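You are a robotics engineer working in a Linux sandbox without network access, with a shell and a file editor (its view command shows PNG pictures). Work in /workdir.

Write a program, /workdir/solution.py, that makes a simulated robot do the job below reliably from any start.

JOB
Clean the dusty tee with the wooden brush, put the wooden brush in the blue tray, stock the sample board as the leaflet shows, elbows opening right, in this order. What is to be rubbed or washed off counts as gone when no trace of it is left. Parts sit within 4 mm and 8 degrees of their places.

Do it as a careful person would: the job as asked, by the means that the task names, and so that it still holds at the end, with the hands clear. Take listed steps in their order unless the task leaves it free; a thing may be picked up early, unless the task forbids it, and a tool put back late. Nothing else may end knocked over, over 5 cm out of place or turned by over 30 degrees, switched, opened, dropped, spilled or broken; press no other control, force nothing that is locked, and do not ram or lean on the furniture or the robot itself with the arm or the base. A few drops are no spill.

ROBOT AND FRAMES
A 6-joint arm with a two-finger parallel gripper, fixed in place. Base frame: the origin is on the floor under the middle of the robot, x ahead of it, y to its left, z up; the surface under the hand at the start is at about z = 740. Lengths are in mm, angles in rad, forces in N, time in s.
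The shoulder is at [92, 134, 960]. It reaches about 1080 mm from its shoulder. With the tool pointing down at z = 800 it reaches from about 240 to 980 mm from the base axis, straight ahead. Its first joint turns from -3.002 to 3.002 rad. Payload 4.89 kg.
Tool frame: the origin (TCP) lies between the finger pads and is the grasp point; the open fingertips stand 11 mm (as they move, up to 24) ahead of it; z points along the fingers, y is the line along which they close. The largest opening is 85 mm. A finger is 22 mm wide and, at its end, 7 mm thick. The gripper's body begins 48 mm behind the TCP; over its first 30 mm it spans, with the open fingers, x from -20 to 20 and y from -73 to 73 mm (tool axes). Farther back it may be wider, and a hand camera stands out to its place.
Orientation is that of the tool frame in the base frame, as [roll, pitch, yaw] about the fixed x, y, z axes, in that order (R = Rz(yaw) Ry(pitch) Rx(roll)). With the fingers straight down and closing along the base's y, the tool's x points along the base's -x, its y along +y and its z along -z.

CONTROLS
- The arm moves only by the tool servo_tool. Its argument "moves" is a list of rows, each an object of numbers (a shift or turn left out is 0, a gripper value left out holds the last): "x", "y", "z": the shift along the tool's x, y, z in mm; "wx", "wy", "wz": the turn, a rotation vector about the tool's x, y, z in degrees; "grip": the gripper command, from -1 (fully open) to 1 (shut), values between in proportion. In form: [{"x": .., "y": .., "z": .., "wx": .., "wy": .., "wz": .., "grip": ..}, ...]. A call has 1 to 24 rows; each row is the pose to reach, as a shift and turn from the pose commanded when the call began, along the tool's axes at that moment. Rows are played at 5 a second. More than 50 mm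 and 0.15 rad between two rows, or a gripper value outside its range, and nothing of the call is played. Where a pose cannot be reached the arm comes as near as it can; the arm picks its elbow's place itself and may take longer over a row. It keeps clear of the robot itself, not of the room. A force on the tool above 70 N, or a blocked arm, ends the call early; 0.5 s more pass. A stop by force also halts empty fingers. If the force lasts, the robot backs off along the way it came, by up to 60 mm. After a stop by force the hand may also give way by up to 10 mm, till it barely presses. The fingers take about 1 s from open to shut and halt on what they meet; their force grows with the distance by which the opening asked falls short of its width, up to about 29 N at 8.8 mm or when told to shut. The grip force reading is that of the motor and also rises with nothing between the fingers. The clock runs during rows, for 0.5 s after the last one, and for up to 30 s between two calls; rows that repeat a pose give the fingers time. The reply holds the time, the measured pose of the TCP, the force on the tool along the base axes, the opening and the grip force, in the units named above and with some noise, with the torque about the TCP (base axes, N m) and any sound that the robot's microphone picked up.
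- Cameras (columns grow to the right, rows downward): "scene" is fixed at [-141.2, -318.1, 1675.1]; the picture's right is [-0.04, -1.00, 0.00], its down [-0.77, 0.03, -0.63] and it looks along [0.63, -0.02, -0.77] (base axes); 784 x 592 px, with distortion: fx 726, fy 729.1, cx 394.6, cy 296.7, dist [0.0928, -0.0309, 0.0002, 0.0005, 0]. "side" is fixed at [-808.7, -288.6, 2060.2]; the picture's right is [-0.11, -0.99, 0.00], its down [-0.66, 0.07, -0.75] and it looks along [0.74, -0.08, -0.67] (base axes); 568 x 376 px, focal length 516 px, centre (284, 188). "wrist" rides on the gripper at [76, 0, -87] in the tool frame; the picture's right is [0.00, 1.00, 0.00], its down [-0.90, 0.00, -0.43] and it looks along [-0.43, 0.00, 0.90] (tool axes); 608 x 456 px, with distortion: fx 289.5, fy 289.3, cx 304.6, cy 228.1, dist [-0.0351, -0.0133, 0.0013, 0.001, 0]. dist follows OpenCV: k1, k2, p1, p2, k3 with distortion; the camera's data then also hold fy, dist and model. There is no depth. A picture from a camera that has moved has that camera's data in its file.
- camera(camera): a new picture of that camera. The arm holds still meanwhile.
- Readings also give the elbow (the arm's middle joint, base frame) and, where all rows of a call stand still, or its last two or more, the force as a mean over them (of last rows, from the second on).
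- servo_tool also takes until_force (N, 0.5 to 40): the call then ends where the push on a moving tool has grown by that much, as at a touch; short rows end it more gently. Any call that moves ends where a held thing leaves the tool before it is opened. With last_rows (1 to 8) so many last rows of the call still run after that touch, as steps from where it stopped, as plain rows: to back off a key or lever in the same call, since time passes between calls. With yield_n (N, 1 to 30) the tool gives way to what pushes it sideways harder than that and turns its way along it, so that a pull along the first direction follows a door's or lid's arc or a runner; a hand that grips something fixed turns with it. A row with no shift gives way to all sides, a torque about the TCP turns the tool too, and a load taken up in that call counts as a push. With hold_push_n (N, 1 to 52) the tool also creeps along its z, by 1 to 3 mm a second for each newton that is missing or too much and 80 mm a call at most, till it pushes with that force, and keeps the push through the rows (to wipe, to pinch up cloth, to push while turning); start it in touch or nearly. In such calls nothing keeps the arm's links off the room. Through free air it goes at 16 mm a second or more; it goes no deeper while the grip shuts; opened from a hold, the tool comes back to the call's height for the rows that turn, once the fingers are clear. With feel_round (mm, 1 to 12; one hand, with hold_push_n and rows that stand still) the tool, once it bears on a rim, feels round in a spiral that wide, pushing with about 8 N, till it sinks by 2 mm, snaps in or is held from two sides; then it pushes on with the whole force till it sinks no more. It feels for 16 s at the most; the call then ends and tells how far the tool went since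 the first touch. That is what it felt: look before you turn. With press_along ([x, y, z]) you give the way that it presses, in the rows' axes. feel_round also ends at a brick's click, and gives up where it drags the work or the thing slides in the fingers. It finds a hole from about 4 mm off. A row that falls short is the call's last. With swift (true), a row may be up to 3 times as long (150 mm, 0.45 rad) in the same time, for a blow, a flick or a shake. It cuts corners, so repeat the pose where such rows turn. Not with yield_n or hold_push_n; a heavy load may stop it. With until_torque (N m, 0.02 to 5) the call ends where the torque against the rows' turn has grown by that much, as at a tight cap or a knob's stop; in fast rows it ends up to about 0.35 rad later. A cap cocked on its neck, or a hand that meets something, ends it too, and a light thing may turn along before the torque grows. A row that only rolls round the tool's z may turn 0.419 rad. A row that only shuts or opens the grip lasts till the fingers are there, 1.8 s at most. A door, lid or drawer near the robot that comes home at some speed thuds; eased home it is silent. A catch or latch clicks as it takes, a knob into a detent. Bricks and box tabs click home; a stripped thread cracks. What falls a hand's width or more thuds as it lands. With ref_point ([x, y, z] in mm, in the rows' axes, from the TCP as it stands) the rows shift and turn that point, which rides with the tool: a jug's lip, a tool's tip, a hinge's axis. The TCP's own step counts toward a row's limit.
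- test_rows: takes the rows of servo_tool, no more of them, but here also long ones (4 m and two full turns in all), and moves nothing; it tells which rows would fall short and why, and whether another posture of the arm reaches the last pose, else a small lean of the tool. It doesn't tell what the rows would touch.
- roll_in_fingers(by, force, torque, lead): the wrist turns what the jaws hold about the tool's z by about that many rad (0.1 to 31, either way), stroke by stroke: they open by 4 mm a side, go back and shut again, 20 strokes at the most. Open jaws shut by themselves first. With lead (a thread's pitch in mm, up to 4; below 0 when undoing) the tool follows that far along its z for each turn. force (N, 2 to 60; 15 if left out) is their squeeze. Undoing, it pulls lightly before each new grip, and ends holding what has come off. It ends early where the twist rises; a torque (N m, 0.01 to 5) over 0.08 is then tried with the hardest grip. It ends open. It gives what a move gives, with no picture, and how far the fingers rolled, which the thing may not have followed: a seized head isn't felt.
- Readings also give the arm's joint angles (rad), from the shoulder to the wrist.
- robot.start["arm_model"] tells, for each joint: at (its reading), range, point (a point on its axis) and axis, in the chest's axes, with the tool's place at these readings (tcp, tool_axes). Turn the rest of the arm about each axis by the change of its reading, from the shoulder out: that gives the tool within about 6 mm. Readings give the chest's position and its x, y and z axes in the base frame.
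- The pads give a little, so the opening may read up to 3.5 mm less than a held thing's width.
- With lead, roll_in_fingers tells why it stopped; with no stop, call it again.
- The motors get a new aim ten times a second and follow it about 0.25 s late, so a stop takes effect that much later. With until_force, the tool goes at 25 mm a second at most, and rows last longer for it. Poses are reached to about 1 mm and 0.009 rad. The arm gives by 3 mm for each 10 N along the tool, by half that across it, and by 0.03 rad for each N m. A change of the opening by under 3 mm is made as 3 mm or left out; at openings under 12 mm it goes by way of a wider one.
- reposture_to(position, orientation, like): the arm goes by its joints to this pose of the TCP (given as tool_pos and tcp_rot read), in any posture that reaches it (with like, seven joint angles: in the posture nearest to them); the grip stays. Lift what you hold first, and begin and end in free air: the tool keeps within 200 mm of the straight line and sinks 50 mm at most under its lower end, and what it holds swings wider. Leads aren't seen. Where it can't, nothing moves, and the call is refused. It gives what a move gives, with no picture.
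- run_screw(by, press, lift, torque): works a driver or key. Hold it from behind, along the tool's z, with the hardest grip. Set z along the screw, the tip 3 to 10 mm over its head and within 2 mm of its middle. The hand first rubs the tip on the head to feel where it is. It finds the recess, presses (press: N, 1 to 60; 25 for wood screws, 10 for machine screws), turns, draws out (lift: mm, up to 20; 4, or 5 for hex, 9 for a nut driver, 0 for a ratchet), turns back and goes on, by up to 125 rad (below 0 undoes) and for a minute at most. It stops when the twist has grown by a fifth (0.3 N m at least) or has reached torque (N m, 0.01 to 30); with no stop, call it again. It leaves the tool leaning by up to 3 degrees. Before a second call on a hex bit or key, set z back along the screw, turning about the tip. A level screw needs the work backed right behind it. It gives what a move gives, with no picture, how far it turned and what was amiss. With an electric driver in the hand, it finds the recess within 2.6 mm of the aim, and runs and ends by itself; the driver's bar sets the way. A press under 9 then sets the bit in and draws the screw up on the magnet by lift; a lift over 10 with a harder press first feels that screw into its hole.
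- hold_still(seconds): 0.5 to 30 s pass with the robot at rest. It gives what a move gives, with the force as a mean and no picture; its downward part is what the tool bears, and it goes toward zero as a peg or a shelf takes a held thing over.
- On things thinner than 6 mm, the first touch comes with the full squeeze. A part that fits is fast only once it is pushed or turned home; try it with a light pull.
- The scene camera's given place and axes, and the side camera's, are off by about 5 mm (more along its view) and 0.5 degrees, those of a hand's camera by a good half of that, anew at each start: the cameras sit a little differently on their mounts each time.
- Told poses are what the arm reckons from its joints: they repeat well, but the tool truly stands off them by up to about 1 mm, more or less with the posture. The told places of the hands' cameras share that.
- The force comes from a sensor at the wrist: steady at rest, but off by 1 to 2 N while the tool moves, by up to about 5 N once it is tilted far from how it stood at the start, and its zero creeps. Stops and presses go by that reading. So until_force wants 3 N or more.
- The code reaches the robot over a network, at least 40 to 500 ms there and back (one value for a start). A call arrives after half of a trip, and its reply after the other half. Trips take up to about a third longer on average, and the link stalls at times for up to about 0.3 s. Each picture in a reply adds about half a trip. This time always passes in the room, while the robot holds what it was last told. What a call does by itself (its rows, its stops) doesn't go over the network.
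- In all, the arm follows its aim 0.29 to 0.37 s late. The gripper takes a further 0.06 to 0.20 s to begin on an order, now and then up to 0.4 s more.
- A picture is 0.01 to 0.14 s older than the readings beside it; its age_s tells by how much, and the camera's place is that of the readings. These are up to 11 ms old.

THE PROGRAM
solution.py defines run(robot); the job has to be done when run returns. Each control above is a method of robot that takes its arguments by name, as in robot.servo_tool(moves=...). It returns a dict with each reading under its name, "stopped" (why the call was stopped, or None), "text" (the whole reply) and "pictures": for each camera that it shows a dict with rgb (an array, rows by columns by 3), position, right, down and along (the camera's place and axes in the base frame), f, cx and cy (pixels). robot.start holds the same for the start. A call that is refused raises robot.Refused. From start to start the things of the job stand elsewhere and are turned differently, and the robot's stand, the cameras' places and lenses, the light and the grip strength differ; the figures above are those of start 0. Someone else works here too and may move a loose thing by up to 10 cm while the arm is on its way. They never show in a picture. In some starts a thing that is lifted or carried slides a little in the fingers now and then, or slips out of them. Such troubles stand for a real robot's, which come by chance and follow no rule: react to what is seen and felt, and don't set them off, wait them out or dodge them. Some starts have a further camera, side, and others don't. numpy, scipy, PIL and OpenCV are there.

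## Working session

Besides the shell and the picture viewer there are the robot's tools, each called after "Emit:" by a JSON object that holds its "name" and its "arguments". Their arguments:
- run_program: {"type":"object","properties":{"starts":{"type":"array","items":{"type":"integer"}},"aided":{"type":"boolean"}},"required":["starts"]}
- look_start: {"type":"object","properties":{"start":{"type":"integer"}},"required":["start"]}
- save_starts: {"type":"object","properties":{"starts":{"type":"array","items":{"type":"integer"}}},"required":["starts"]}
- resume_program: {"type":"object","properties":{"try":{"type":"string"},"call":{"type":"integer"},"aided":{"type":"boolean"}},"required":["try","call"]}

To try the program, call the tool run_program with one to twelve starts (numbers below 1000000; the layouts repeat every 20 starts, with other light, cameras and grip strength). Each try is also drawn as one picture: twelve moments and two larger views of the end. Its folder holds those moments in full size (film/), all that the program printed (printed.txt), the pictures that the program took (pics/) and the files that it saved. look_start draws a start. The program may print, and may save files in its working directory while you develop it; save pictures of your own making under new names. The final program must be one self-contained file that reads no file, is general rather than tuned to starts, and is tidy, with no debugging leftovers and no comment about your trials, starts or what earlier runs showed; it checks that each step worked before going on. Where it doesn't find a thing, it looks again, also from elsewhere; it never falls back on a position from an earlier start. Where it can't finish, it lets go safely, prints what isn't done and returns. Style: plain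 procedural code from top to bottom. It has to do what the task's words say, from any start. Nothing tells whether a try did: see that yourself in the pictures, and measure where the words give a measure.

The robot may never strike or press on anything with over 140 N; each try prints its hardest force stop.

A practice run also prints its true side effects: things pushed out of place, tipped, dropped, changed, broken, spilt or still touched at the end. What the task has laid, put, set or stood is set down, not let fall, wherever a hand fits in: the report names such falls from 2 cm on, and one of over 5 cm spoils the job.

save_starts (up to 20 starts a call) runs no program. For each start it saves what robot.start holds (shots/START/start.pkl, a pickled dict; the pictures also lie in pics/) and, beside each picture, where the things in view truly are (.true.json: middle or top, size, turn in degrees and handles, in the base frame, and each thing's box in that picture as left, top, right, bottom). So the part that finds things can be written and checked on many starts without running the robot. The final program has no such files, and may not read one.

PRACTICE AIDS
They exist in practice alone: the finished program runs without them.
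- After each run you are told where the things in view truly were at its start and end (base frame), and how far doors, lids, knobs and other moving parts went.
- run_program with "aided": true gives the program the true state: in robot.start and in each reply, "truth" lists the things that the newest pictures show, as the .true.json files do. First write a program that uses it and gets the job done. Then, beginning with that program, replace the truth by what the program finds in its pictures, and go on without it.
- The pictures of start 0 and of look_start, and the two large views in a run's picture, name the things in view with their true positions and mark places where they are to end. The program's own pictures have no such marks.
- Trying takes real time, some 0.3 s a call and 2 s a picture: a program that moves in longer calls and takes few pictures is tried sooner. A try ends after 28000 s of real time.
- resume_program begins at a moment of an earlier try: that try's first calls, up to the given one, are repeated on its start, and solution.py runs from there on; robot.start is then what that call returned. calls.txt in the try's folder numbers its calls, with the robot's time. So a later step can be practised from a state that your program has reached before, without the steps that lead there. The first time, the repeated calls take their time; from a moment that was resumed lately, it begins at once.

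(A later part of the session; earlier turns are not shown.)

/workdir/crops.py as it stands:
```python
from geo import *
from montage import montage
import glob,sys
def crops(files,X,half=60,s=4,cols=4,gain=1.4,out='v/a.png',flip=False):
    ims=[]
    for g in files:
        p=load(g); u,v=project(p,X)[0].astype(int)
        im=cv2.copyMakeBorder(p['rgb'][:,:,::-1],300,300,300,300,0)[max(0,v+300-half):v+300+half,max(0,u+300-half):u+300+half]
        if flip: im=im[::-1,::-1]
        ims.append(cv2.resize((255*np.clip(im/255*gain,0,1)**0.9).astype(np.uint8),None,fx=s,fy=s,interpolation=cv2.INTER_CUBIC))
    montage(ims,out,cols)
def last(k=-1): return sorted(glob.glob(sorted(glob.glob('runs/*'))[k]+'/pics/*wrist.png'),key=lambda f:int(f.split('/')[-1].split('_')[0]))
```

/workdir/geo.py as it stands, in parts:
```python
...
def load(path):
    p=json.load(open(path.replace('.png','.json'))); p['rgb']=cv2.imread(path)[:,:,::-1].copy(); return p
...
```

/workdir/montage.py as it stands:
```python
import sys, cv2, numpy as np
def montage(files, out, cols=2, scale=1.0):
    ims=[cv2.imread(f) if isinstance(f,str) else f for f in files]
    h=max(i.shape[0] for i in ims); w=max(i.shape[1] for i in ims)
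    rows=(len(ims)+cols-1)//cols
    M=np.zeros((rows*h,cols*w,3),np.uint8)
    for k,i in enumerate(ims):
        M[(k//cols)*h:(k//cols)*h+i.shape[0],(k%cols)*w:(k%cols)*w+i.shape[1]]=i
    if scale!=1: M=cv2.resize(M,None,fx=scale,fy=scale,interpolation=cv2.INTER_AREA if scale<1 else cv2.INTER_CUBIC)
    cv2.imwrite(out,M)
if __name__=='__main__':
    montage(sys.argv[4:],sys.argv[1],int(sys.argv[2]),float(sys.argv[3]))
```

Emit:
{"name": "run_program", "arguments": {"starts": [0,1,2,3,4,5,6,7,8,9], "aided": true}}

```text
start 0: the program ran to its end; ended at 66 s after 45 calls; force stops 0; side effects: none; picture: runs/039_start0/film.png
truly, at the start (base frame, mm): wooden brush middle [316.0, -511.0, 763.0], turned 75.0 degrees; dusty tee middle [406.0, -375.0, 753.0], turned -44.0 degrees; sample tray top [320.0, -615.0, 744.0], turned -135.0 degrees; large sample tee middle [742.0, -177.0, 756.0], turned 33.0 degrees; large sample elbow middle [506.0, -296.0, 756.0], turned -30.0 degrees; small sample coupler middle [558.0, -220.0, 753.0], turned -12.0 degrees; small sample elbow middle [648.0, -142.0, 753.0], turned -45.0 degrees
truly, at the end (base frame, mm): wooden brush middle [316.0, -511.0, 763.0], turned 75.0 degrees; dusty tee middle [406.0, -375.0, 753.0], turned -44.0 degrees; sample tray top [320.0, -615.0, 744.0], turned -135.0 degrees; large sample tee middle [742.0, -177.0, 756.0], turned 33.0 degrees; large sample elbow middle [506.0, -296.0, 756.0], turned -30.0 degrees; small sample coupler middle [558.0, -220.0, 753.0], turned -12.0 degrees; small sample elbow middle [648.0, -142.0, 753.0], turned -45.0 degrees; brush rest middle [395.0, -525.0, 750.0], turned -35.0 degrees; blue tray middle [320.0, -615.0, 750.0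], turned -135.0 degrees; small enamel tin middle [543.0, -996.0, 776.0], turned -135.0 degrees
board [ 604. -428.  752.]

start 1: the program ran to its end; ended at 55 s after 45 calls; force stops 0; side effects: none; picture: runs/039_start1/film.png
truly, at the start (base frame, mm): wooden brush middle [633.0, -574.0, 757.0], turned 90.0 degrees; dusty tee middle [533.0, -380.0, 753.0], turned -117.0 degrees; sample tray top [356.0, -643.0, 744.0], turned -119.0 degrees; large sample tee middle [878.0, -103.0, 756.0], turned -23.0 degrees; large sample elbow middle [579.0, -270.0, 756.0], turned -120.0 degrees; small sample coupler middle [649.0, -190.0, 753.0], turned -24.0 degrees; small sample elbow middle [733.0, -145.0, 753.0], turned -114.0 degrees; brush rest middle [491.0, -567.0, 750.0], turned -35.0 degrees
truly, at the end (base frame, mm): wooden brush middle [633.0, -574.0, 757.0], turned 90.0 degrees; dusty tee middle [533.0, -380.0, 753.0], turned -117.0 degrees; sample tray top [356.0, -643.0, 744.0], turned -119.0 degrees; large sample tee middle [878.0, -103.0, 756.0], turned -23.0 degrees; large sample elbow middle [579.0, -270.0, 756.0], turned -120.0 degrees; small sample coupler middle [649.0, -190.0, 753.0], turned -24.0 degrees; small sample elbow middle [733.0, -145.0, 753.0], turned -114.0 degrees; brush rest middle [491.0, -567.0, 750.0], turned -35.0 degrees; blue tray middle [356.0, -643.0, 750.0], turned -119.0 degrees; small enamel tin middle [614.0, -996.0, 776.0], turned -135.0 degrees; sample board leaflet middle [916.0, -646.0, 873.0], turned -134.0 degrees
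board [ 722. -400.  752.]

start 2: the program ran to its end; ended at 76 s after 45 calls; force stops 0; side effects: none; picture: runs/039_start2/film.png
truly, at the start (base frame, mm): wooden brush middle [513.0, -447.0, 763.0], turned -52.0 degrees; dusty tee middle [485.0, -286.0, 753.0], turned 45.0 degrees; sample tray top [398.0, -562.0, 744.0], turned -133.0 degrees; large sample tee middle [889.0, -151.0, 756.0], turned -31.0 degrees; large sample elbow middle [549.0, -225.0, 756.0], turned -130.0 degrees; small sample coupler middle [637.0, -82.0, 753.0], turned -66.0 degrees; small sample elbow middle [715.0, -11.0, 753.0], turned -179.0 degrees
truly, at the end (base frame, mm): wooden brush middle [513.0, -447.0, 763.0], turned -52.0 degrees; dusty tee middle [485.0, -286.0, 753.0], turned 45.0 degrees; sample tray top [398.0, -562.0, 744.0], turned -133.0 degrees; large sample tee middle [889.0, -151.0, 756.0], turned -31.0 degrees; large sample elbow middle [549.0, -225.0, 756.0], turned -130.0 degrees; small sample coupler middle [637.0, -82.0, 753.0], turned -66.0 degrees; small sample elbow middle [715.0, -11.0, 753.0], turned -179.0 degrees; brush rest middle [462.0, -404.0, 750.0], turned -30.0 degrees; blue tray middle [398.0, -562.0, 750.0], turned -133.0 degrees; sample board leaflet middle [847.0, -489.0, 873.0], turned -131.0 degrees; small enamel tin middle [614.0, -854.0, 776.0], turned -135.0 degrees
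board [ 723. -242.  752.]

start 3: the program ran to its end; ended at 59 s after 45 calls; force stops 0; side effects: none; picture: runs/039_start3/film.png
truly, at the start (base frame, mm): wooden brush middle [334.0, -429.0, 761.0], turned 96.0 degrees; dusty tee middle [517.0, -315.0, 753.0], turned 90.0 degrees; sample tray top [354.0, -529.0, 744.0], turned -126.0 degrees; large sample tee middle [890.0, -171.0, 756.0], turned -52.0 degrees; large sample elbow middle [569.0, -199.0, 756.0], turned 67.0 degrees; small sample coupler middle [653.0, -135.0, 753.0], turned -63.0 degrees; small sample elbow middle [745.0, -31.0, 753.0], turned 96.0 degrees; blue tray middle [354.0, -529.0, 750.0], turned -126.0 degrees; brush rest middle [415.0, -429.0, 750.0], turned -26.0 degrees
truly, at the end (base frame, mm): wooden brush middle [334.0, -429.0, 761.0], turned 96.0 degrees; dusty tee middle [517.0, -315.0, 753.0], turned 90.0 degrees; sample tray top [354.0, -529.0, 744.0], turned -126.0 degrees; large sample tee middle [890.0, -171.0, 756.0], turned -52.0 degrees; large sample elbow middle [569.0, -199.0, 756.0], turned 67.0 degrees; small sample coupler middle [653.0, -135.0, 753.0], turned -63.0 degrees; small sample elbow middle [745.0, -31.0, 753.0], turned 96.0 degrees; brush rest middle [415.0, -429.0, 750.0], turned -26.0 degrees; blue tray middle [354.0, -529.0, 750.0], turned -126.0 degrees; sample board leaflet middle [842.0, -602.0, 873.0], turned -125.0 degrees
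board [ 717. -343.  752.]

start 4: the program ran to its end; ended at 68 s after 45 calls; force stops 0; side effects: none; picture: runs/039_start4/film.png
truly, at the start (base frame, mm): wooden brush middle [494.0, -599.0, 753.0], turned 80.0 degrees; dusty tee middle [387.0, -378.0, 753.0], turned 177.0 degrees; sample tray top [338.0, -694.0, 744.0], turned -131.0 degrees; large sample tee middle [902.0, -280.0, 756.0], turned 176.0 degrees; large sample elbow middle [472.0, -295.0, 756.0], turned 169.0 degrees; small sample coupler middle [591.0, -252.0, 753.0], turned -10.0 degrees; small sample elbow middle [736.0, -109.0, 753.0], turned 116.0 degrees; brush rest middle [386.0, -559.0, 750.0], turned -28.0 degrees
truly, at the end (base frame, mm): wooden brush middle [494.0, -599.0, 753.0], turned 80.0 degrees; dusty tee middle [387.0, -378.0, 753.0], turned 177.0 degrees; sample tray top [338.0, -694.0, 744.0], turned -131.0 degrees; large sample tee middle [902.0, -280.0, 756.0], turned 176.0 degrees; large sample elbow middle [472.0, -295.0, 756.0], turned 169.0 degrees; small sample coupler middle [591.0, -252.0, 753.0], turned -10.0 degrees; small sample elbow middle [736.0, -109.0, 753.0], turned 116.0 degrees; brush rest middle [386.0, -559.0, 750.0], turned -28.0 degrees; blue tray middle [338.0, -694.0, 750.0], turned -131.0 degrees; sample board leaflet middle [759.0, -649.0, 873.0], turned -135.0 degrees; small enamel tin middle [543.0, -996.0, 776.0], turned -135.0 degrees
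board [ 624. -424.  752.]

start 5: the program ran to its end; ended at 78 s after 45 calls; force stops 0; side effects: none; picture: runs/039_start5/film.png
truly, at the start (base frame, mm): wooden brush middle [416.0, -406.0, 763.0], turned 93.0 degrees; dusty tee middle [493.0, -269.0, 753.0], turned 26.0 degrees; sample tray top [379.0, -484.0, 744.0], turned -155.0 degrees; large sample tee middle [919.0, -55.0, 756.0], turned 171.0 degrees; large sample elbow middle [600.0, -203.0, 756.0], turned 114.0 degrees; small sample coupler middle [677.0, -96.0, 753.0], turned -68.0 degrees; small sample elbow middle [797.0, 4.0, 753.0], turned -80.0 degrees
truly, at the end (base frame, mm): wooden brush middle [416.0, -406.0, 763.0], turned 93.0 degrees; dusty tee middle [493.0, -269.0, 753.0], turned 26.0 degrees; sample tray top [379.0, -484.0, 744.0], turned -155.0 degrees; large sample tee middle [919.0, -55.0, 756.0], turned 171.0 degrees; large sample elbow middle [600.0, -203.0, 756.0], turned 114.0 degrees; small sample coupler middle [677.0, -96.0, 753.0], turned -68.0 degrees; small sample elbow middle [797.0, 4.0, 753.0], turned -80.0 degrees; brush rest middle [481.0, -427.0, 750.0], turned -55.0 degrees; blue tray middle [379.0, -484.0, 750.0], turned -155.0 degrees; sample board leaflet middle [877.0, -502.0, 873.0], turned -126.0 degrees; small enamel tin middle [614.0, -854.0, 776.0], turned -135.0 degrees
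board [ 724. -249.  752.]

start 6: the program ran to its end; ended at 56 s after 45 calls; force stops 0; side effects: none; picture: runs/039_start6/film.png
truly, at the start (base frame, mm): wooden brush middle [600.0, -498.0, 760.0], turned -75.0 degrees; dusty tee middle [463.0, -364.0, 753.0], turned -21.0 degrees; sample tray top [427.0, -590.0, 744.0], turned -135.0 degrees; large sample tee middle [947.0, -183.0, 756.0], turned -75.0 degrees; large sample elbow middle [651.0, -280.0, 756.0], turned -91.0 degrees; small sample coupler middle [669.0, -175.0, 753.0], turned -67.0 degrees; small sample elbow middle [749.0, -78.0, 753.0], turned -117.0 degrees
truly, at the end (base frame, mm): wooden brush middle [600.0, -498.0, 760.0], turned -75.0 degrees; dusty tee middle [463.0, -364.0, 753.0], turned -21.0 degrees; sample tray top [427.0, -590.0, 744.0], turned -135.0 degrees; large sample tee middle [947.0, -183.0, 756.0], turned -75.0 degrees; large sample elbow middle [651.0, -280.0, 756.0], turned -91.0 degrees; small sample coupler middle [669.0, -175.0, 753.0], turned -67.0 degrees; small sample elbow middle [749.0, -78.0, 753.0], turned -117.0 degrees; brush rest middle [530.0, -515.0, 750.0], turned -46.0 degrees; blue tray middle [427.0, -590.0, 750.0], turned -135.0 degrees; small enamel tin middle [649.0, -960.0, 776.0], turned -135.0 degrees; sample board leaflet middle [975.0, -507.0, 873.0], turned -136.0 degrees
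board [ 766. -366.  752.]

start 7: the program ran to its end; ended at 66 s after 45 calls; force stops 0; side effects: none; picture: runs/039_start7/film.png
truly, at the start (base frame, mm): wooden brush middle [553.0, -609.0, 755.0], turned -138.0 degrees; dusty tee middle [413.0, -347.0, 753.0], turned -51.0 degrees; sample tray top [387.0, -743.0, 744.0], turned -147.0 degrees; large sample tee middle [790.0, -187.0, 756.0], turned 71.0 degrees; large sample elbow middle [523.0, -288.0, 756.0], turned -170.0 degrees; small sample coupler middle [584.0, -231.0, 753.0], turned -40.0 degrees; small sample elbow middle [640.0, -145.0, 753.0], turned 49.0 degrees; brush rest middle [440.0, -564.0, 750.0], turned -30.0 degrees
truly, at the end (base frame, mm): wooden brush middle [553.0, -609.0, 755.0], turned -138.0 degrees; dusty tee middle [413.0, -347.0, 753.0], turned -51.0 degrees; sample tray top [387.0, -743.0, 744.0], turned -147.0 degrees; large sample tee middle [790.0, -187.0, 756.0], turned 71.0 degrees; large sample elbow middle [523.0, -288.0, 756.0], turned -170.0 degrees; small sample coupler middle [584.0, -231.0, 753.0], turned -40.0 degrees; small sample elbow middle [640.0, -145.0, 753.0], turned 49.0 degrees; brush rest middle [440.0, -564.0, 750.0], turned -30.0 degrees; blue tray middle [387.0, -743.0, 750.0], turned -147.0 degrees; small enamel tin middle [543.0, -996.0, 776.0], turned -135.0 degrees; sample board leaflet middle [866.0, -594.0, 873.0], turned -144.0 degrees
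board [ 652. -392.  752.]

start 8: the program ran to its end; ended at 60 s after 45 calls; force stops 0; side effects: none; picture: runs/039_start8/film.png
truly, at the start (base frame, mm): wooden brush middle [484.0, -471.0, 758.0], turned 26.0 degrees; dusty tee middle [444.0, -315.0, 753.0], turned 64.0 degrees; sample tray top [408.0, -540.0, 744.0], turned -143.0 degrees; large sample tee middle [913.0, -92.0, 756.0], turned -103.0 degrees; large sample elbow middle [635.0, -223.0, 756.0], turned -167.0 degrees; small sample coupler middle [703.0, -102.0, 753.0], turned -74.0 degrees; small sample elbow middle [743.0, -1.0, 753.0], turned 139.0 degrees
truly, at the end (base frame, mm): wooden brush middle [484.0, -471.0, 758.0], turned 26.0 degrees; dusty tee middle [444.0, -315.0, 753.0], turned 64.0 degrees; sample tray top [408.0, -540.0, 744.0], turned -143.0 degrees; large sample tee middle [913.0, -92.0, 756.0], turned -103.0 degrees; large sample elbow middle [635.0, -223.0, 756.0], turned -167.0 degrees; small sample coupler middle [703.0, -102.0, 753.0], turned -74.0 degrees; small sample elbow middle [743.0, -1.0, 753.0], turned 139.0 degrees; brush rest middle [496.0, -462.0, 750.0], turned -43.0 degrees; blue tray middle [408.0, -540.0, 750.0], turned -143.0 degrees; small enamel tin middle [649.0, -890.0, 776.0], turned -135.0 degrees
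board [ 724. -338.  752.]

start 9: the program ran to its end; ended at 79 s after 45 calls; force stops 0; side effects: none; picture: runs/039_start9/film.png
truly, at the start (base frame, mm): wooden brush middle [594.0, -564.0, 756.0], turned -71.0 degrees; dusty tee middle [449.0, -381.0, 753.0], turned -46.0 degrees; sample tray top [390.0, -700.0, 744.0], turned -161.0 degrees; large sample tee middle [813.0, -157.0, 756.0], turned -178.0 degrees; large sample elbow middle [549.0, -304.0, 756.0], turned -81.0 degrees; small sample coupler middle [623.0, -194.0, 753.0], turned -28.0 degrees; small sample elbow middle [756.0, -66.0, 753.0], turned -44.0 degrees
truly, at the end (base frame, mm): wooden brush middle [594.0, -564.0, 756.0], turned -71.0 degrees; dusty tee middle [449.0, -381.0, 753.0], turned -46.0 degrees; sample tray top [390.0, -700.0, 744.0], turned -161.0 degrees; large sample tee middle [813.0, -157.0, 756.0], turned -178.0 degrees; large sample elbow middle [549.0, -304.0, 756.0], turned -81.0 degrees; small sample coupler middle [623.0, -194.0, 753.0], turned -28.0 degrees; small sample elbow middle [756.0, -66.0, 753.0], turned -44.0 degrees; brush rest middle [491.0, -567.0, 750.0], turned -35.0 degrees; blue tray middle [390.0, -700.0, 750.0], turned -161.0 degrees; small enamel tin middle [614.0, -996.0, 776.0], turned -135.0 degrees; sample board leaflet middle [905.0, -583.0, 873.0], turned -137.0 degrees
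board [ 717. -422.  752.]
```

```bash
ls /workdir/runs | tail -10; ls /workdir/runs/039_start3
```

```text
039_start0
039_start1
039_start2
039_start3
039_start4
039_start5
039_start6
039_start7
039_start8
039_start9
calls.txt
film
film.png
pics
printed.txt
seen.json
solution.py
```

Emit:
{"name": "run_program", "arguments": {"starts": [10,11,12,13,14,15,16,17,18,19], "aided": true}}

```text
start 10: the program ran to its end; ended at 58 s after 45 calls; force stops 0; side effects: none; picture: runs/040_start10/film.png
truly, at the start (base frame, mm): wooden brush middle [474.0, -506.0, 762.0], turned -137.0 degrees; dusty tee middle [447.0, -238.0, 753.0], turned -161.0 degrees; sample tray top [420.0, -547.0, 744.0], turned -132.0 degrees; large sample tee middle [824.0, 94.0, 756.0], turned 65.0 degrees; large sample elbow middle [500.0, -117.0, 756.0], turned -33.0 degrees; small sample coupler middle [585.0, -45.0, 753.0], turned -72.0 degrees; small sample elbow middle [778.0, -14.0, 753.0], turned 139.0 degrees
truly, at the end (base frame, mm): wooden brush middle [474.0, -506.0, 762.0], turned -137.0 degrees; dusty tee middle [447.0, -238.0, 753.0], turned -161.0 degrees; sample tray top [420.0, -547.0, 744.0], turned -132.0 degrees; large sample tee middle [824.0, 94.0, 756.0], turned 65.0 degrees; large sample elbow middle [500.0, -117.0, 756.0], turned -33.0 degrees; small sample coupler middle [585.0, -45.0, 753.0], turned -72.0 degrees; small sample elbow middle [778.0, -14.0, 753.0], turned 139.0 degrees; brush rest middle [456.0, -390.0, 750.0], turned -35.0 degrees; blue tray middle [420.0, -547.0, 750.0], turned -132.0 degrees; sample board leaflet middle [790.0, -453.0, 873.0], turned -125.0 degrees; small enamel tin middle [578.0, -819.0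, 776.0], turned -135.0 degrees
board [ 651. -252.  752.]

start 11: the program ran to its end; ended at 56 s after 45 calls; force stops 0; side effects: none; picture: runs/040_start11/film.png
truly, at the start (base frame, mm): wooden brush middle [616.0, -628.0, 754.0], turned 80.0 degrees; dusty tee middle [473.0, -444.0, 753.0], turned -20.0 degrees; sample tray top [470.0, -746.0, 744.0], turned -124.0 degrees; large sample tee middle [1007.0, -192.0, 756.0], turned -165.0 degrees; large sample elbow middle [593.0, -321.0, 756.0], turned -104.0 degrees; small sample coupler middle [668.0, -263.0, 753.0], turned -28.0 degrees; small sample elbow middle [760.0, -145.0, 753.0], turned 69.0 degrees
truly, at the end (base frame, mm): wooden brush middle [616.0, -628.0, 754.0], turned 80.0 degrees; dusty tee middle [473.0, -444.0, 753.0], turned -20.0 degrees; sample tray top [470.0, -746.0, 744.0], turned -124.0 degrees; large sample tee middle [1007.0, -192.0, 756.0], turned -165.0 degrees; large sample elbow middle [593.0, -321.0, 756.0], turned -104.0 degrees; small sample coupler middle [668.0, -263.0, 753.0], turned -28.0 degrees; small sample elbow middle [760.0, -145.0, 753.0], turned 69.0 degrees; brush rest middle [515.0, -602.0, 750.0], turned -43.0 degrees; blue tray middle [470.0, -746.0, 750.0], turned -124.0 degrees; small enamel tin middle [649.0, -1031.0, 776.0], turned -135.0 degrees; sample board leaflet middle [966.0, -664.0, 873.0], turned -135.0 degrees
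board [ 735. -447.  752.]

start 12: the program ran to its end; ended at 53 s after 45 calls; force stops 0; side effects: none; picture: runs/040_start12/film.png
truly, at the start (base frame, mm): wooden brush middle [341.0, -561.0, 765.0], turned 95.0 degrees; dusty tee middle [446.0, -419.0, 753.0], turned -131.0 degrees; sample tray top [406.0, -737.0, 744.0], turned -127.0 degrees; large sample tee middle [912.0, -294.0, 756.0], turned -82.0 degrees; large sample elbow middle [548.0, -337.0, 756.0], turned -9.0 degrees; small sample coupler middle [597.0, -265.0, 753.0], turned -59.0 degrees; small sample elbow middle [786.0, -215.0, 753.0], turned -122.0 degrees
truly, at the end (base frame, mm): wooden brush middle [341.0, -561.0, 765.0], turned 95.0 degrees; dusty tee middle [446.0, -419.0, 753.0], turned -131.0 degrees; sample tray top [406.0, -737.0, 744.0], turned -127.0 degrees; large sample tee middle [912.0, -294.0, 756.0], turned -82.0 degrees; large sample elbow middle [548.0, -337.0, 756.0], turned -9.0 degrees; small sample coupler middle [597.0, -265.0, 753.0], turned -59.0 degrees; small sample elbow middle [786.0, -215.0, 753.0], turned -122.0 degrees; brush rest middle [398.0, -549.0, 750.0], turned -22.0 degrees; blue tray middle [406.0, -737.0, 750.0], turned -127.0 degrees
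board [ 641. -466.  752.]

start 13: the program ran to its end; ended at 53 s after 45 calls; force stops 0; side effects: none; picture: runs/040_start13/film.png
truly, at the start (base frame, mm): wooden brush middle [500.0, -595.0, 755.0], turned 138.0 degrees; dusty tee middle [503.0, -349.0, 753.0], turned 66.0 degrees; sample tray top [397.0, -627.0, 744.0], turned -124.0 degrees; large sample tee middle [842.0, -34.0, 756.0], turned 0.0 degrees; large sample elbow middle [640.0, -309.0, 756.0], turned -103.0 degrees; small sample coupler middle [687.0, -174.0, 753.0], turned -58.0 degrees; small sample elbow middle [757.0, -112.0, 753.0], turned 179.0 degrees
truly, at the end (base frame, mm): wooden brush middle [500.0, -595.0, 755.0], turned 138.0 degrees; dusty tee middle [503.0, -349.0, 753.0], turned 66.0 degrees; sample tray top [397.0, -627.0, 744.0], turned -124.0 degrees; large sample tee middle [842.0, -34.0, 756.0], turned 0.0 degrees; large sample elbow middle [640.0, -309.0, 756.0], turned -103.0 degrees; small sample coupler middle [687.0, -174.0, 753.0], turned -58.0 degrees; small sample elbow middle [757.0, -112.0, 753.0], turned 179.0 degrees; blue tray middle [397.0, -627.0, 750.0], turned -124.0 degrees; brush rest middle [454.0, -526.0, 750.0], turned -24.0 degrees; sample board leaflet middle [870.0, -659.0, 873.0], turned -143.0 degrees; small enamel tin middle [649.0, -960.0, 776.0], turned -135.0 degrees
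board [ 725. -384.  752.]

start 14: the program ran to its end; ended at 55 s after 45 calls; force stops 0; side effects: none; picture: runs/040_start14/film.png
truly, at the start (base frame, mm): wooden brush middle [349.0, -579.0, 765.0], turned -37.0 degrees; dusty tee middle [378.0, -349.0, 753.0], turned 8.0 degrees; sample tray top [280.0, -599.0, 744.0], turned -135.0 degrees; large sample tee middle [778.0, -117.0, 756.0], turned -61.0 degrees; large sample elbow middle [471.0, -255.0, 756.0], turned 35.0 degrees; small sample coupler middle [562.0, -213.0, 753.0], turned -27.0 degrees; small sample elbow middle [574.0, -120.0, 753.0], turned -36.0 degrees; brush rest middle [370.0, -520.0, 750.0], turned -62.0 degrees
truly, at the end (base frame, mm): wooden brush middle [349.0, -579.0, 765.0], turned -37.0 degrees; dusty tee middle [378.0, -349.0, 753.0], turned 8.0 degrees; sample tray top [280.0, -599.0, 744.0], turned -135.0 degrees; large sample tee middle [778.0, -117.0, 756.0], turned -61.0 degrees; large sample elbow middle [471.0, -255.0, 756.0], turned 35.0 degrees; small sample coupler middle [562.0, -213.0, 753.0], turned -27.0 degrees; small sample elbow middle [574.0, -120.0, 753.0], turned -36.0 degrees; brush rest middle [370.0, -520.0, 750.0], turned -62.0 degrees; blue tray middle [280.0, -599.0, 750.0], turned -135.0 degrees; small enamel tin middle [507.0, -960.0, 776.0], turned -135.0 degrees; sample board leaflet middle [805.0, -525.0, 873.0], turned -118.0 degrees
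board [ 601. -370.  752.]

start 15: the program ran to its end; ended at 66 s after 45 calls; force stops 0; side effects: none; picture: runs/040_start15/film.png
truly, at the start (base frame, mm): wooden brush middle [504.0, -512.0, 765.0], turned 16.0 degrees; dusty tee middle [517.0, -145.0, 753.0], turned 143.0 degrees; sample tray top [453.0, -551.0, 744.0], turned -132.0 degrees; large sample tee middle [862.0, 42.0, 756.0], turned 145.0 degrees; large sample elbow middle [568.0, -228.0, 756.0], turned -152.0 degrees; small sample coupler middle [612.0, -109.0, 753.0], turned -4.0 degrees; small sample elbow middle [744.0, -23.0, 753.0], turned -54.0 degrees
truly, at the end (base frame, mm): wooden brush middle [504.0, -512.0, 765.0], turned 16.0 degrees; dusty tee middle [517.0, -145.0, 753.0], turned 143.0 degrees; sample tray top [453.0, -551.0, 744.0], turned -132.0 degrees; large sample tee middle [862.0, 42.0, 756.0], turned 145.0 degrees; large sample elbow middle [568.0, -228.0, 756.0], turned -152.0 degrees; small sample coupler middle [612.0, -109.0, 753.0], turned -4.0 degrees; small sample elbow middle [744.0, -23.0, 753.0], turned -54.0 degrees; brush rest middle [523.0, -457.0, 750.0], turned -32.0 degrees; blue tray middle [453.0, -551.0, 750.0], turned -132.0 degrees; sample board leaflet middle [841.0, -475.0, 873.0], turned -137.0 degrees; small enamel tin middle [614.0, -854.0, 776.0], turned -135.0 degrees
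board [ 669. -294.  752.]

start 16: the program ran to its end; ended at 69 s after 45 calls; force stops 0; side effects: none; picture: runs/040_start16/film.png
truly, at the start (base frame, mm): wooden brush middle [549.0, -556.0, 763.0], turned -125.0 degrees; dusty tee middle [446.0, -369.0, 753.0], turned 120.0 degrees; sample tray top [434.0, -618.0, 744.0], turned -124.0 degrees; large sample tee middle [1014.0, -279.0, 756.0], turned -61.0 degrees; large sample elbow middle [544.0, -214.0, 756.0], turned 173.0 degrees; small sample coupler middle [637.0, -189.0, 753.0], turned -25.0 degrees; small sample elbow middle [837.0, -119.0, 753.0], turned -174.0 degrees
truly, at the end (base frame, mm): wooden brush middle [549.0, -556.0, 763.0], turned -125.0 degrees; dusty tee middle [446.0, -369.0, 753.0], turned 120.0 degrees; sample tray top [434.0, -618.0, 744.0], turned -124.0 degrees; large sample tee middle [1014.0, -279.0, 756.0], turned -61.0 degrees; large sample elbow middle [544.0, -214.0, 756.0], turned 173.0 degrees; small sample coupler middle [637.0, -189.0, 753.0], turned -25.0 degrees; small sample elbow middle [837.0, -119.0, 753.0], turned -174.0 degrees; blue tray middle [434.0, -618.0, 750.0], turned -124.0 degrees; brush rest middle [492.0, -516.0, 750.0], turned -24.0 degrees; small enamel tin middle [614.0, -925.0, 776.0], turned -135.0 degrees; sample board leaflet middle [886.0, -605.0, 873.0], turned -131.0 degrees
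board [ 730. -333.  752.]

start 17: the program ran to its end; ended at 56 s after 45 calls; force stops 0; side effects: none; picture: runs/040_start17/film.png
truly, at the start (base frame, mm): wooden brush middle [555.0, -516.0, 763.0], turned 3.0 degrees; dusty tee middle [501.0, -323.0, 753.0], turned -80.0 degrees; sample tray top [403.0, -605.0, 744.0], turned -141.0 degrees; large sample tee middle [830.0, -165.0, 756.0], turned 106.0 degrees; large sample elbow middle [570.0, -255.0, 756.0], turned 139.0 degrees; small sample coupler middle [618.0, -202.0, 753.0], turned -54.0 degrees; small sample elbow middle [711.0, -93.0, 753.0], turned -31.0 degrees
truly, at the end (base frame, mm): wooden brush middle [555.0, -516.0, 763.0], turned 3.0 degrees; dusty tee middle [501.0, -323.0, 753.0], turned -80.0 degrees; sample tray top [403.0, -605.0, 744.0], turned -141.0 degrees; large sample tee middle [830.0, -165.0, 756.0], turned 106.0 degrees; large sample elbow middle [570.0, -255.0, 756.0], turned 139.0 degrees; small sample coupler middle [618.0, -202.0, 753.0], turned -54.0 degrees; small sample elbow middle [711.0, -93.0, 753.0], turned -31.0 degrees; brush rest middle [498.0, -487.0, 750.0], turned -35.0 degrees; blue tray middle [403.0, -605.0, 750.0], turned -141.0 degrees; sample board leaflet middle [850.0, -659.0, 873.0], turned -134.0 degrees; small enamel tin middle [614.0, -925.0, 776.0], turned -135.0 degrees
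board [ 682. -360.  752.]

start 18: the program ran to its end; ended at 58 s after 45 calls; force stops 0; side effects: none; picture: runs/040_start18/film.png
truly, at the start (base frame, mm): wooden brush middle [488.0, -505.0, 758.0], turned -60.0 degrees; dusty tee middle [353.0, -367.0, 753.0], turned -84.0 degrees; sample tray top [270.0, -629.0, 744.0], turned -133.0 degrees; large sample tee middle [831.0, -206.0, 756.0], turned 44.0 degrees; large sample elbow middle [474.0, -241.0, 756.0], turned -103.0 degrees; small sample coupler middle [567.0, -163.0, 753.0], turned -57.0 degrees; small sample elbow middle [735.0, -104.0, 753.0], turned -167.0 degrees
truly, at the end (base frame, mm): wooden brush middle [488.0, -505.0, 758.0], turned -60.0 degrees; dusty tee middle [353.0, -367.0, 753.0], turned -84.0 degrees; sample tray top [270.0, -629.0, 744.0], turned -133.0 degrees; large sample tee middle [831.0, -206.0, 756.0], turned 44.0 degrees; large sample elbow middle [474.0, -241.0, 756.0], turned -103.0 degrees; small sample coupler middle [567.0, -163.0, 753.0], turned -57.0 degrees; small sample elbow middle [735.0, -104.0, 753.0], turned -167.0 degrees; brush rest middle [385.0, -532.0, 750.0], turned -35.0 degrees; blue tray middle [270.0, -629.0, 750.0], turned -133.0 degrees; sample board leaflet middle [691.0, -639.0, 873.0], turned -137.0 degrees; small enamel tin middle [508.0, -960.0, 776.0], turned -135.0 degrees
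board [ 569. -392.  752.]

start 19: the program ran to its end; ended at 55 s after 45 calls; force stops 0; side effects: none; picture: runs/040_start19/film.png
truly, at the start (base frame, mm): wooden brush middle [426.0, -563.0, 764.0], turned 54.0 degrees; dusty tee middle [490.0, -366.0, 753.0], turned 87.0 degrees; sample tray top [347.0, -619.0, 744.0], turned -144.0 degrees; large sample tee middle [865.0, -208.0, 756.0], turned 138.0 degrees; large sample elbow middle [546.0, -253.0, 756.0], turned -41.0 degrees; small sample coupler middle [622.0, -212.0, 753.0], turned -29.0 degrees; small sample elbow middle [703.0, -112.0, 753.0], turned 109.0 degrees
truly, at the end (base frame, mm): wooden brush middle [426.0, -563.0, 764.0], turned 54.0 degrees; dusty tee middle [490.0, -366.0, 753.0], turned 87.0 degrees; sample tray top [347.0, -619.0, 744.0], turned -144.0 degrees; large sample tee middle [865.0, -208.0, 756.0], turned 138.0 degrees; large sample elbow middle [546.0, -253.0, 756.0], turned -41.0 degrees; small sample coupler middle [622.0, -212.0, 753.0], turned -29.0 degrees; small sample elbow middle [703.0, -112.0, 753.0], turned 109.0 degrees; blue tray middle [347.0, -619.0, 750.0], turned -144.0 degrees; brush rest middle [401.0, -510.0, 750.0], turned -48.0 degrees; small enamel tin middle [578.0, -960.0, 776.0], turned -135.0 degrees; sample board leaflet middle [833.0, -613.0, 873.0], turned -146.0 degrees
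board [ 656. -400.  752.]
```

```bash
cd /workdir && python - <<'E'
from crops import *
import json
ims=[]
for s in (0,2,3,5,10,14,16,18):
    d=glob.glob(f'runs/0[34][90]_start{s}')[-1]; d=[x for x in glob.glob(f'runs/*_start{s}') if x[5:8] in('039','040')][0]
    f=sorted(glob.glob(d+'/pics/*wrist.png'))[1:]; th=json.load(open(d+'/seen.json'))
    for k,n in ((16,'wooden brush'),(18,'wooden brush'),(20,'brush rest')):
        p=load(f[k]); ims.append(p['rgb'][:300,130:470,::-1])
montage(ims,'v/a.png',6)
E
```

```text
(no output)
```

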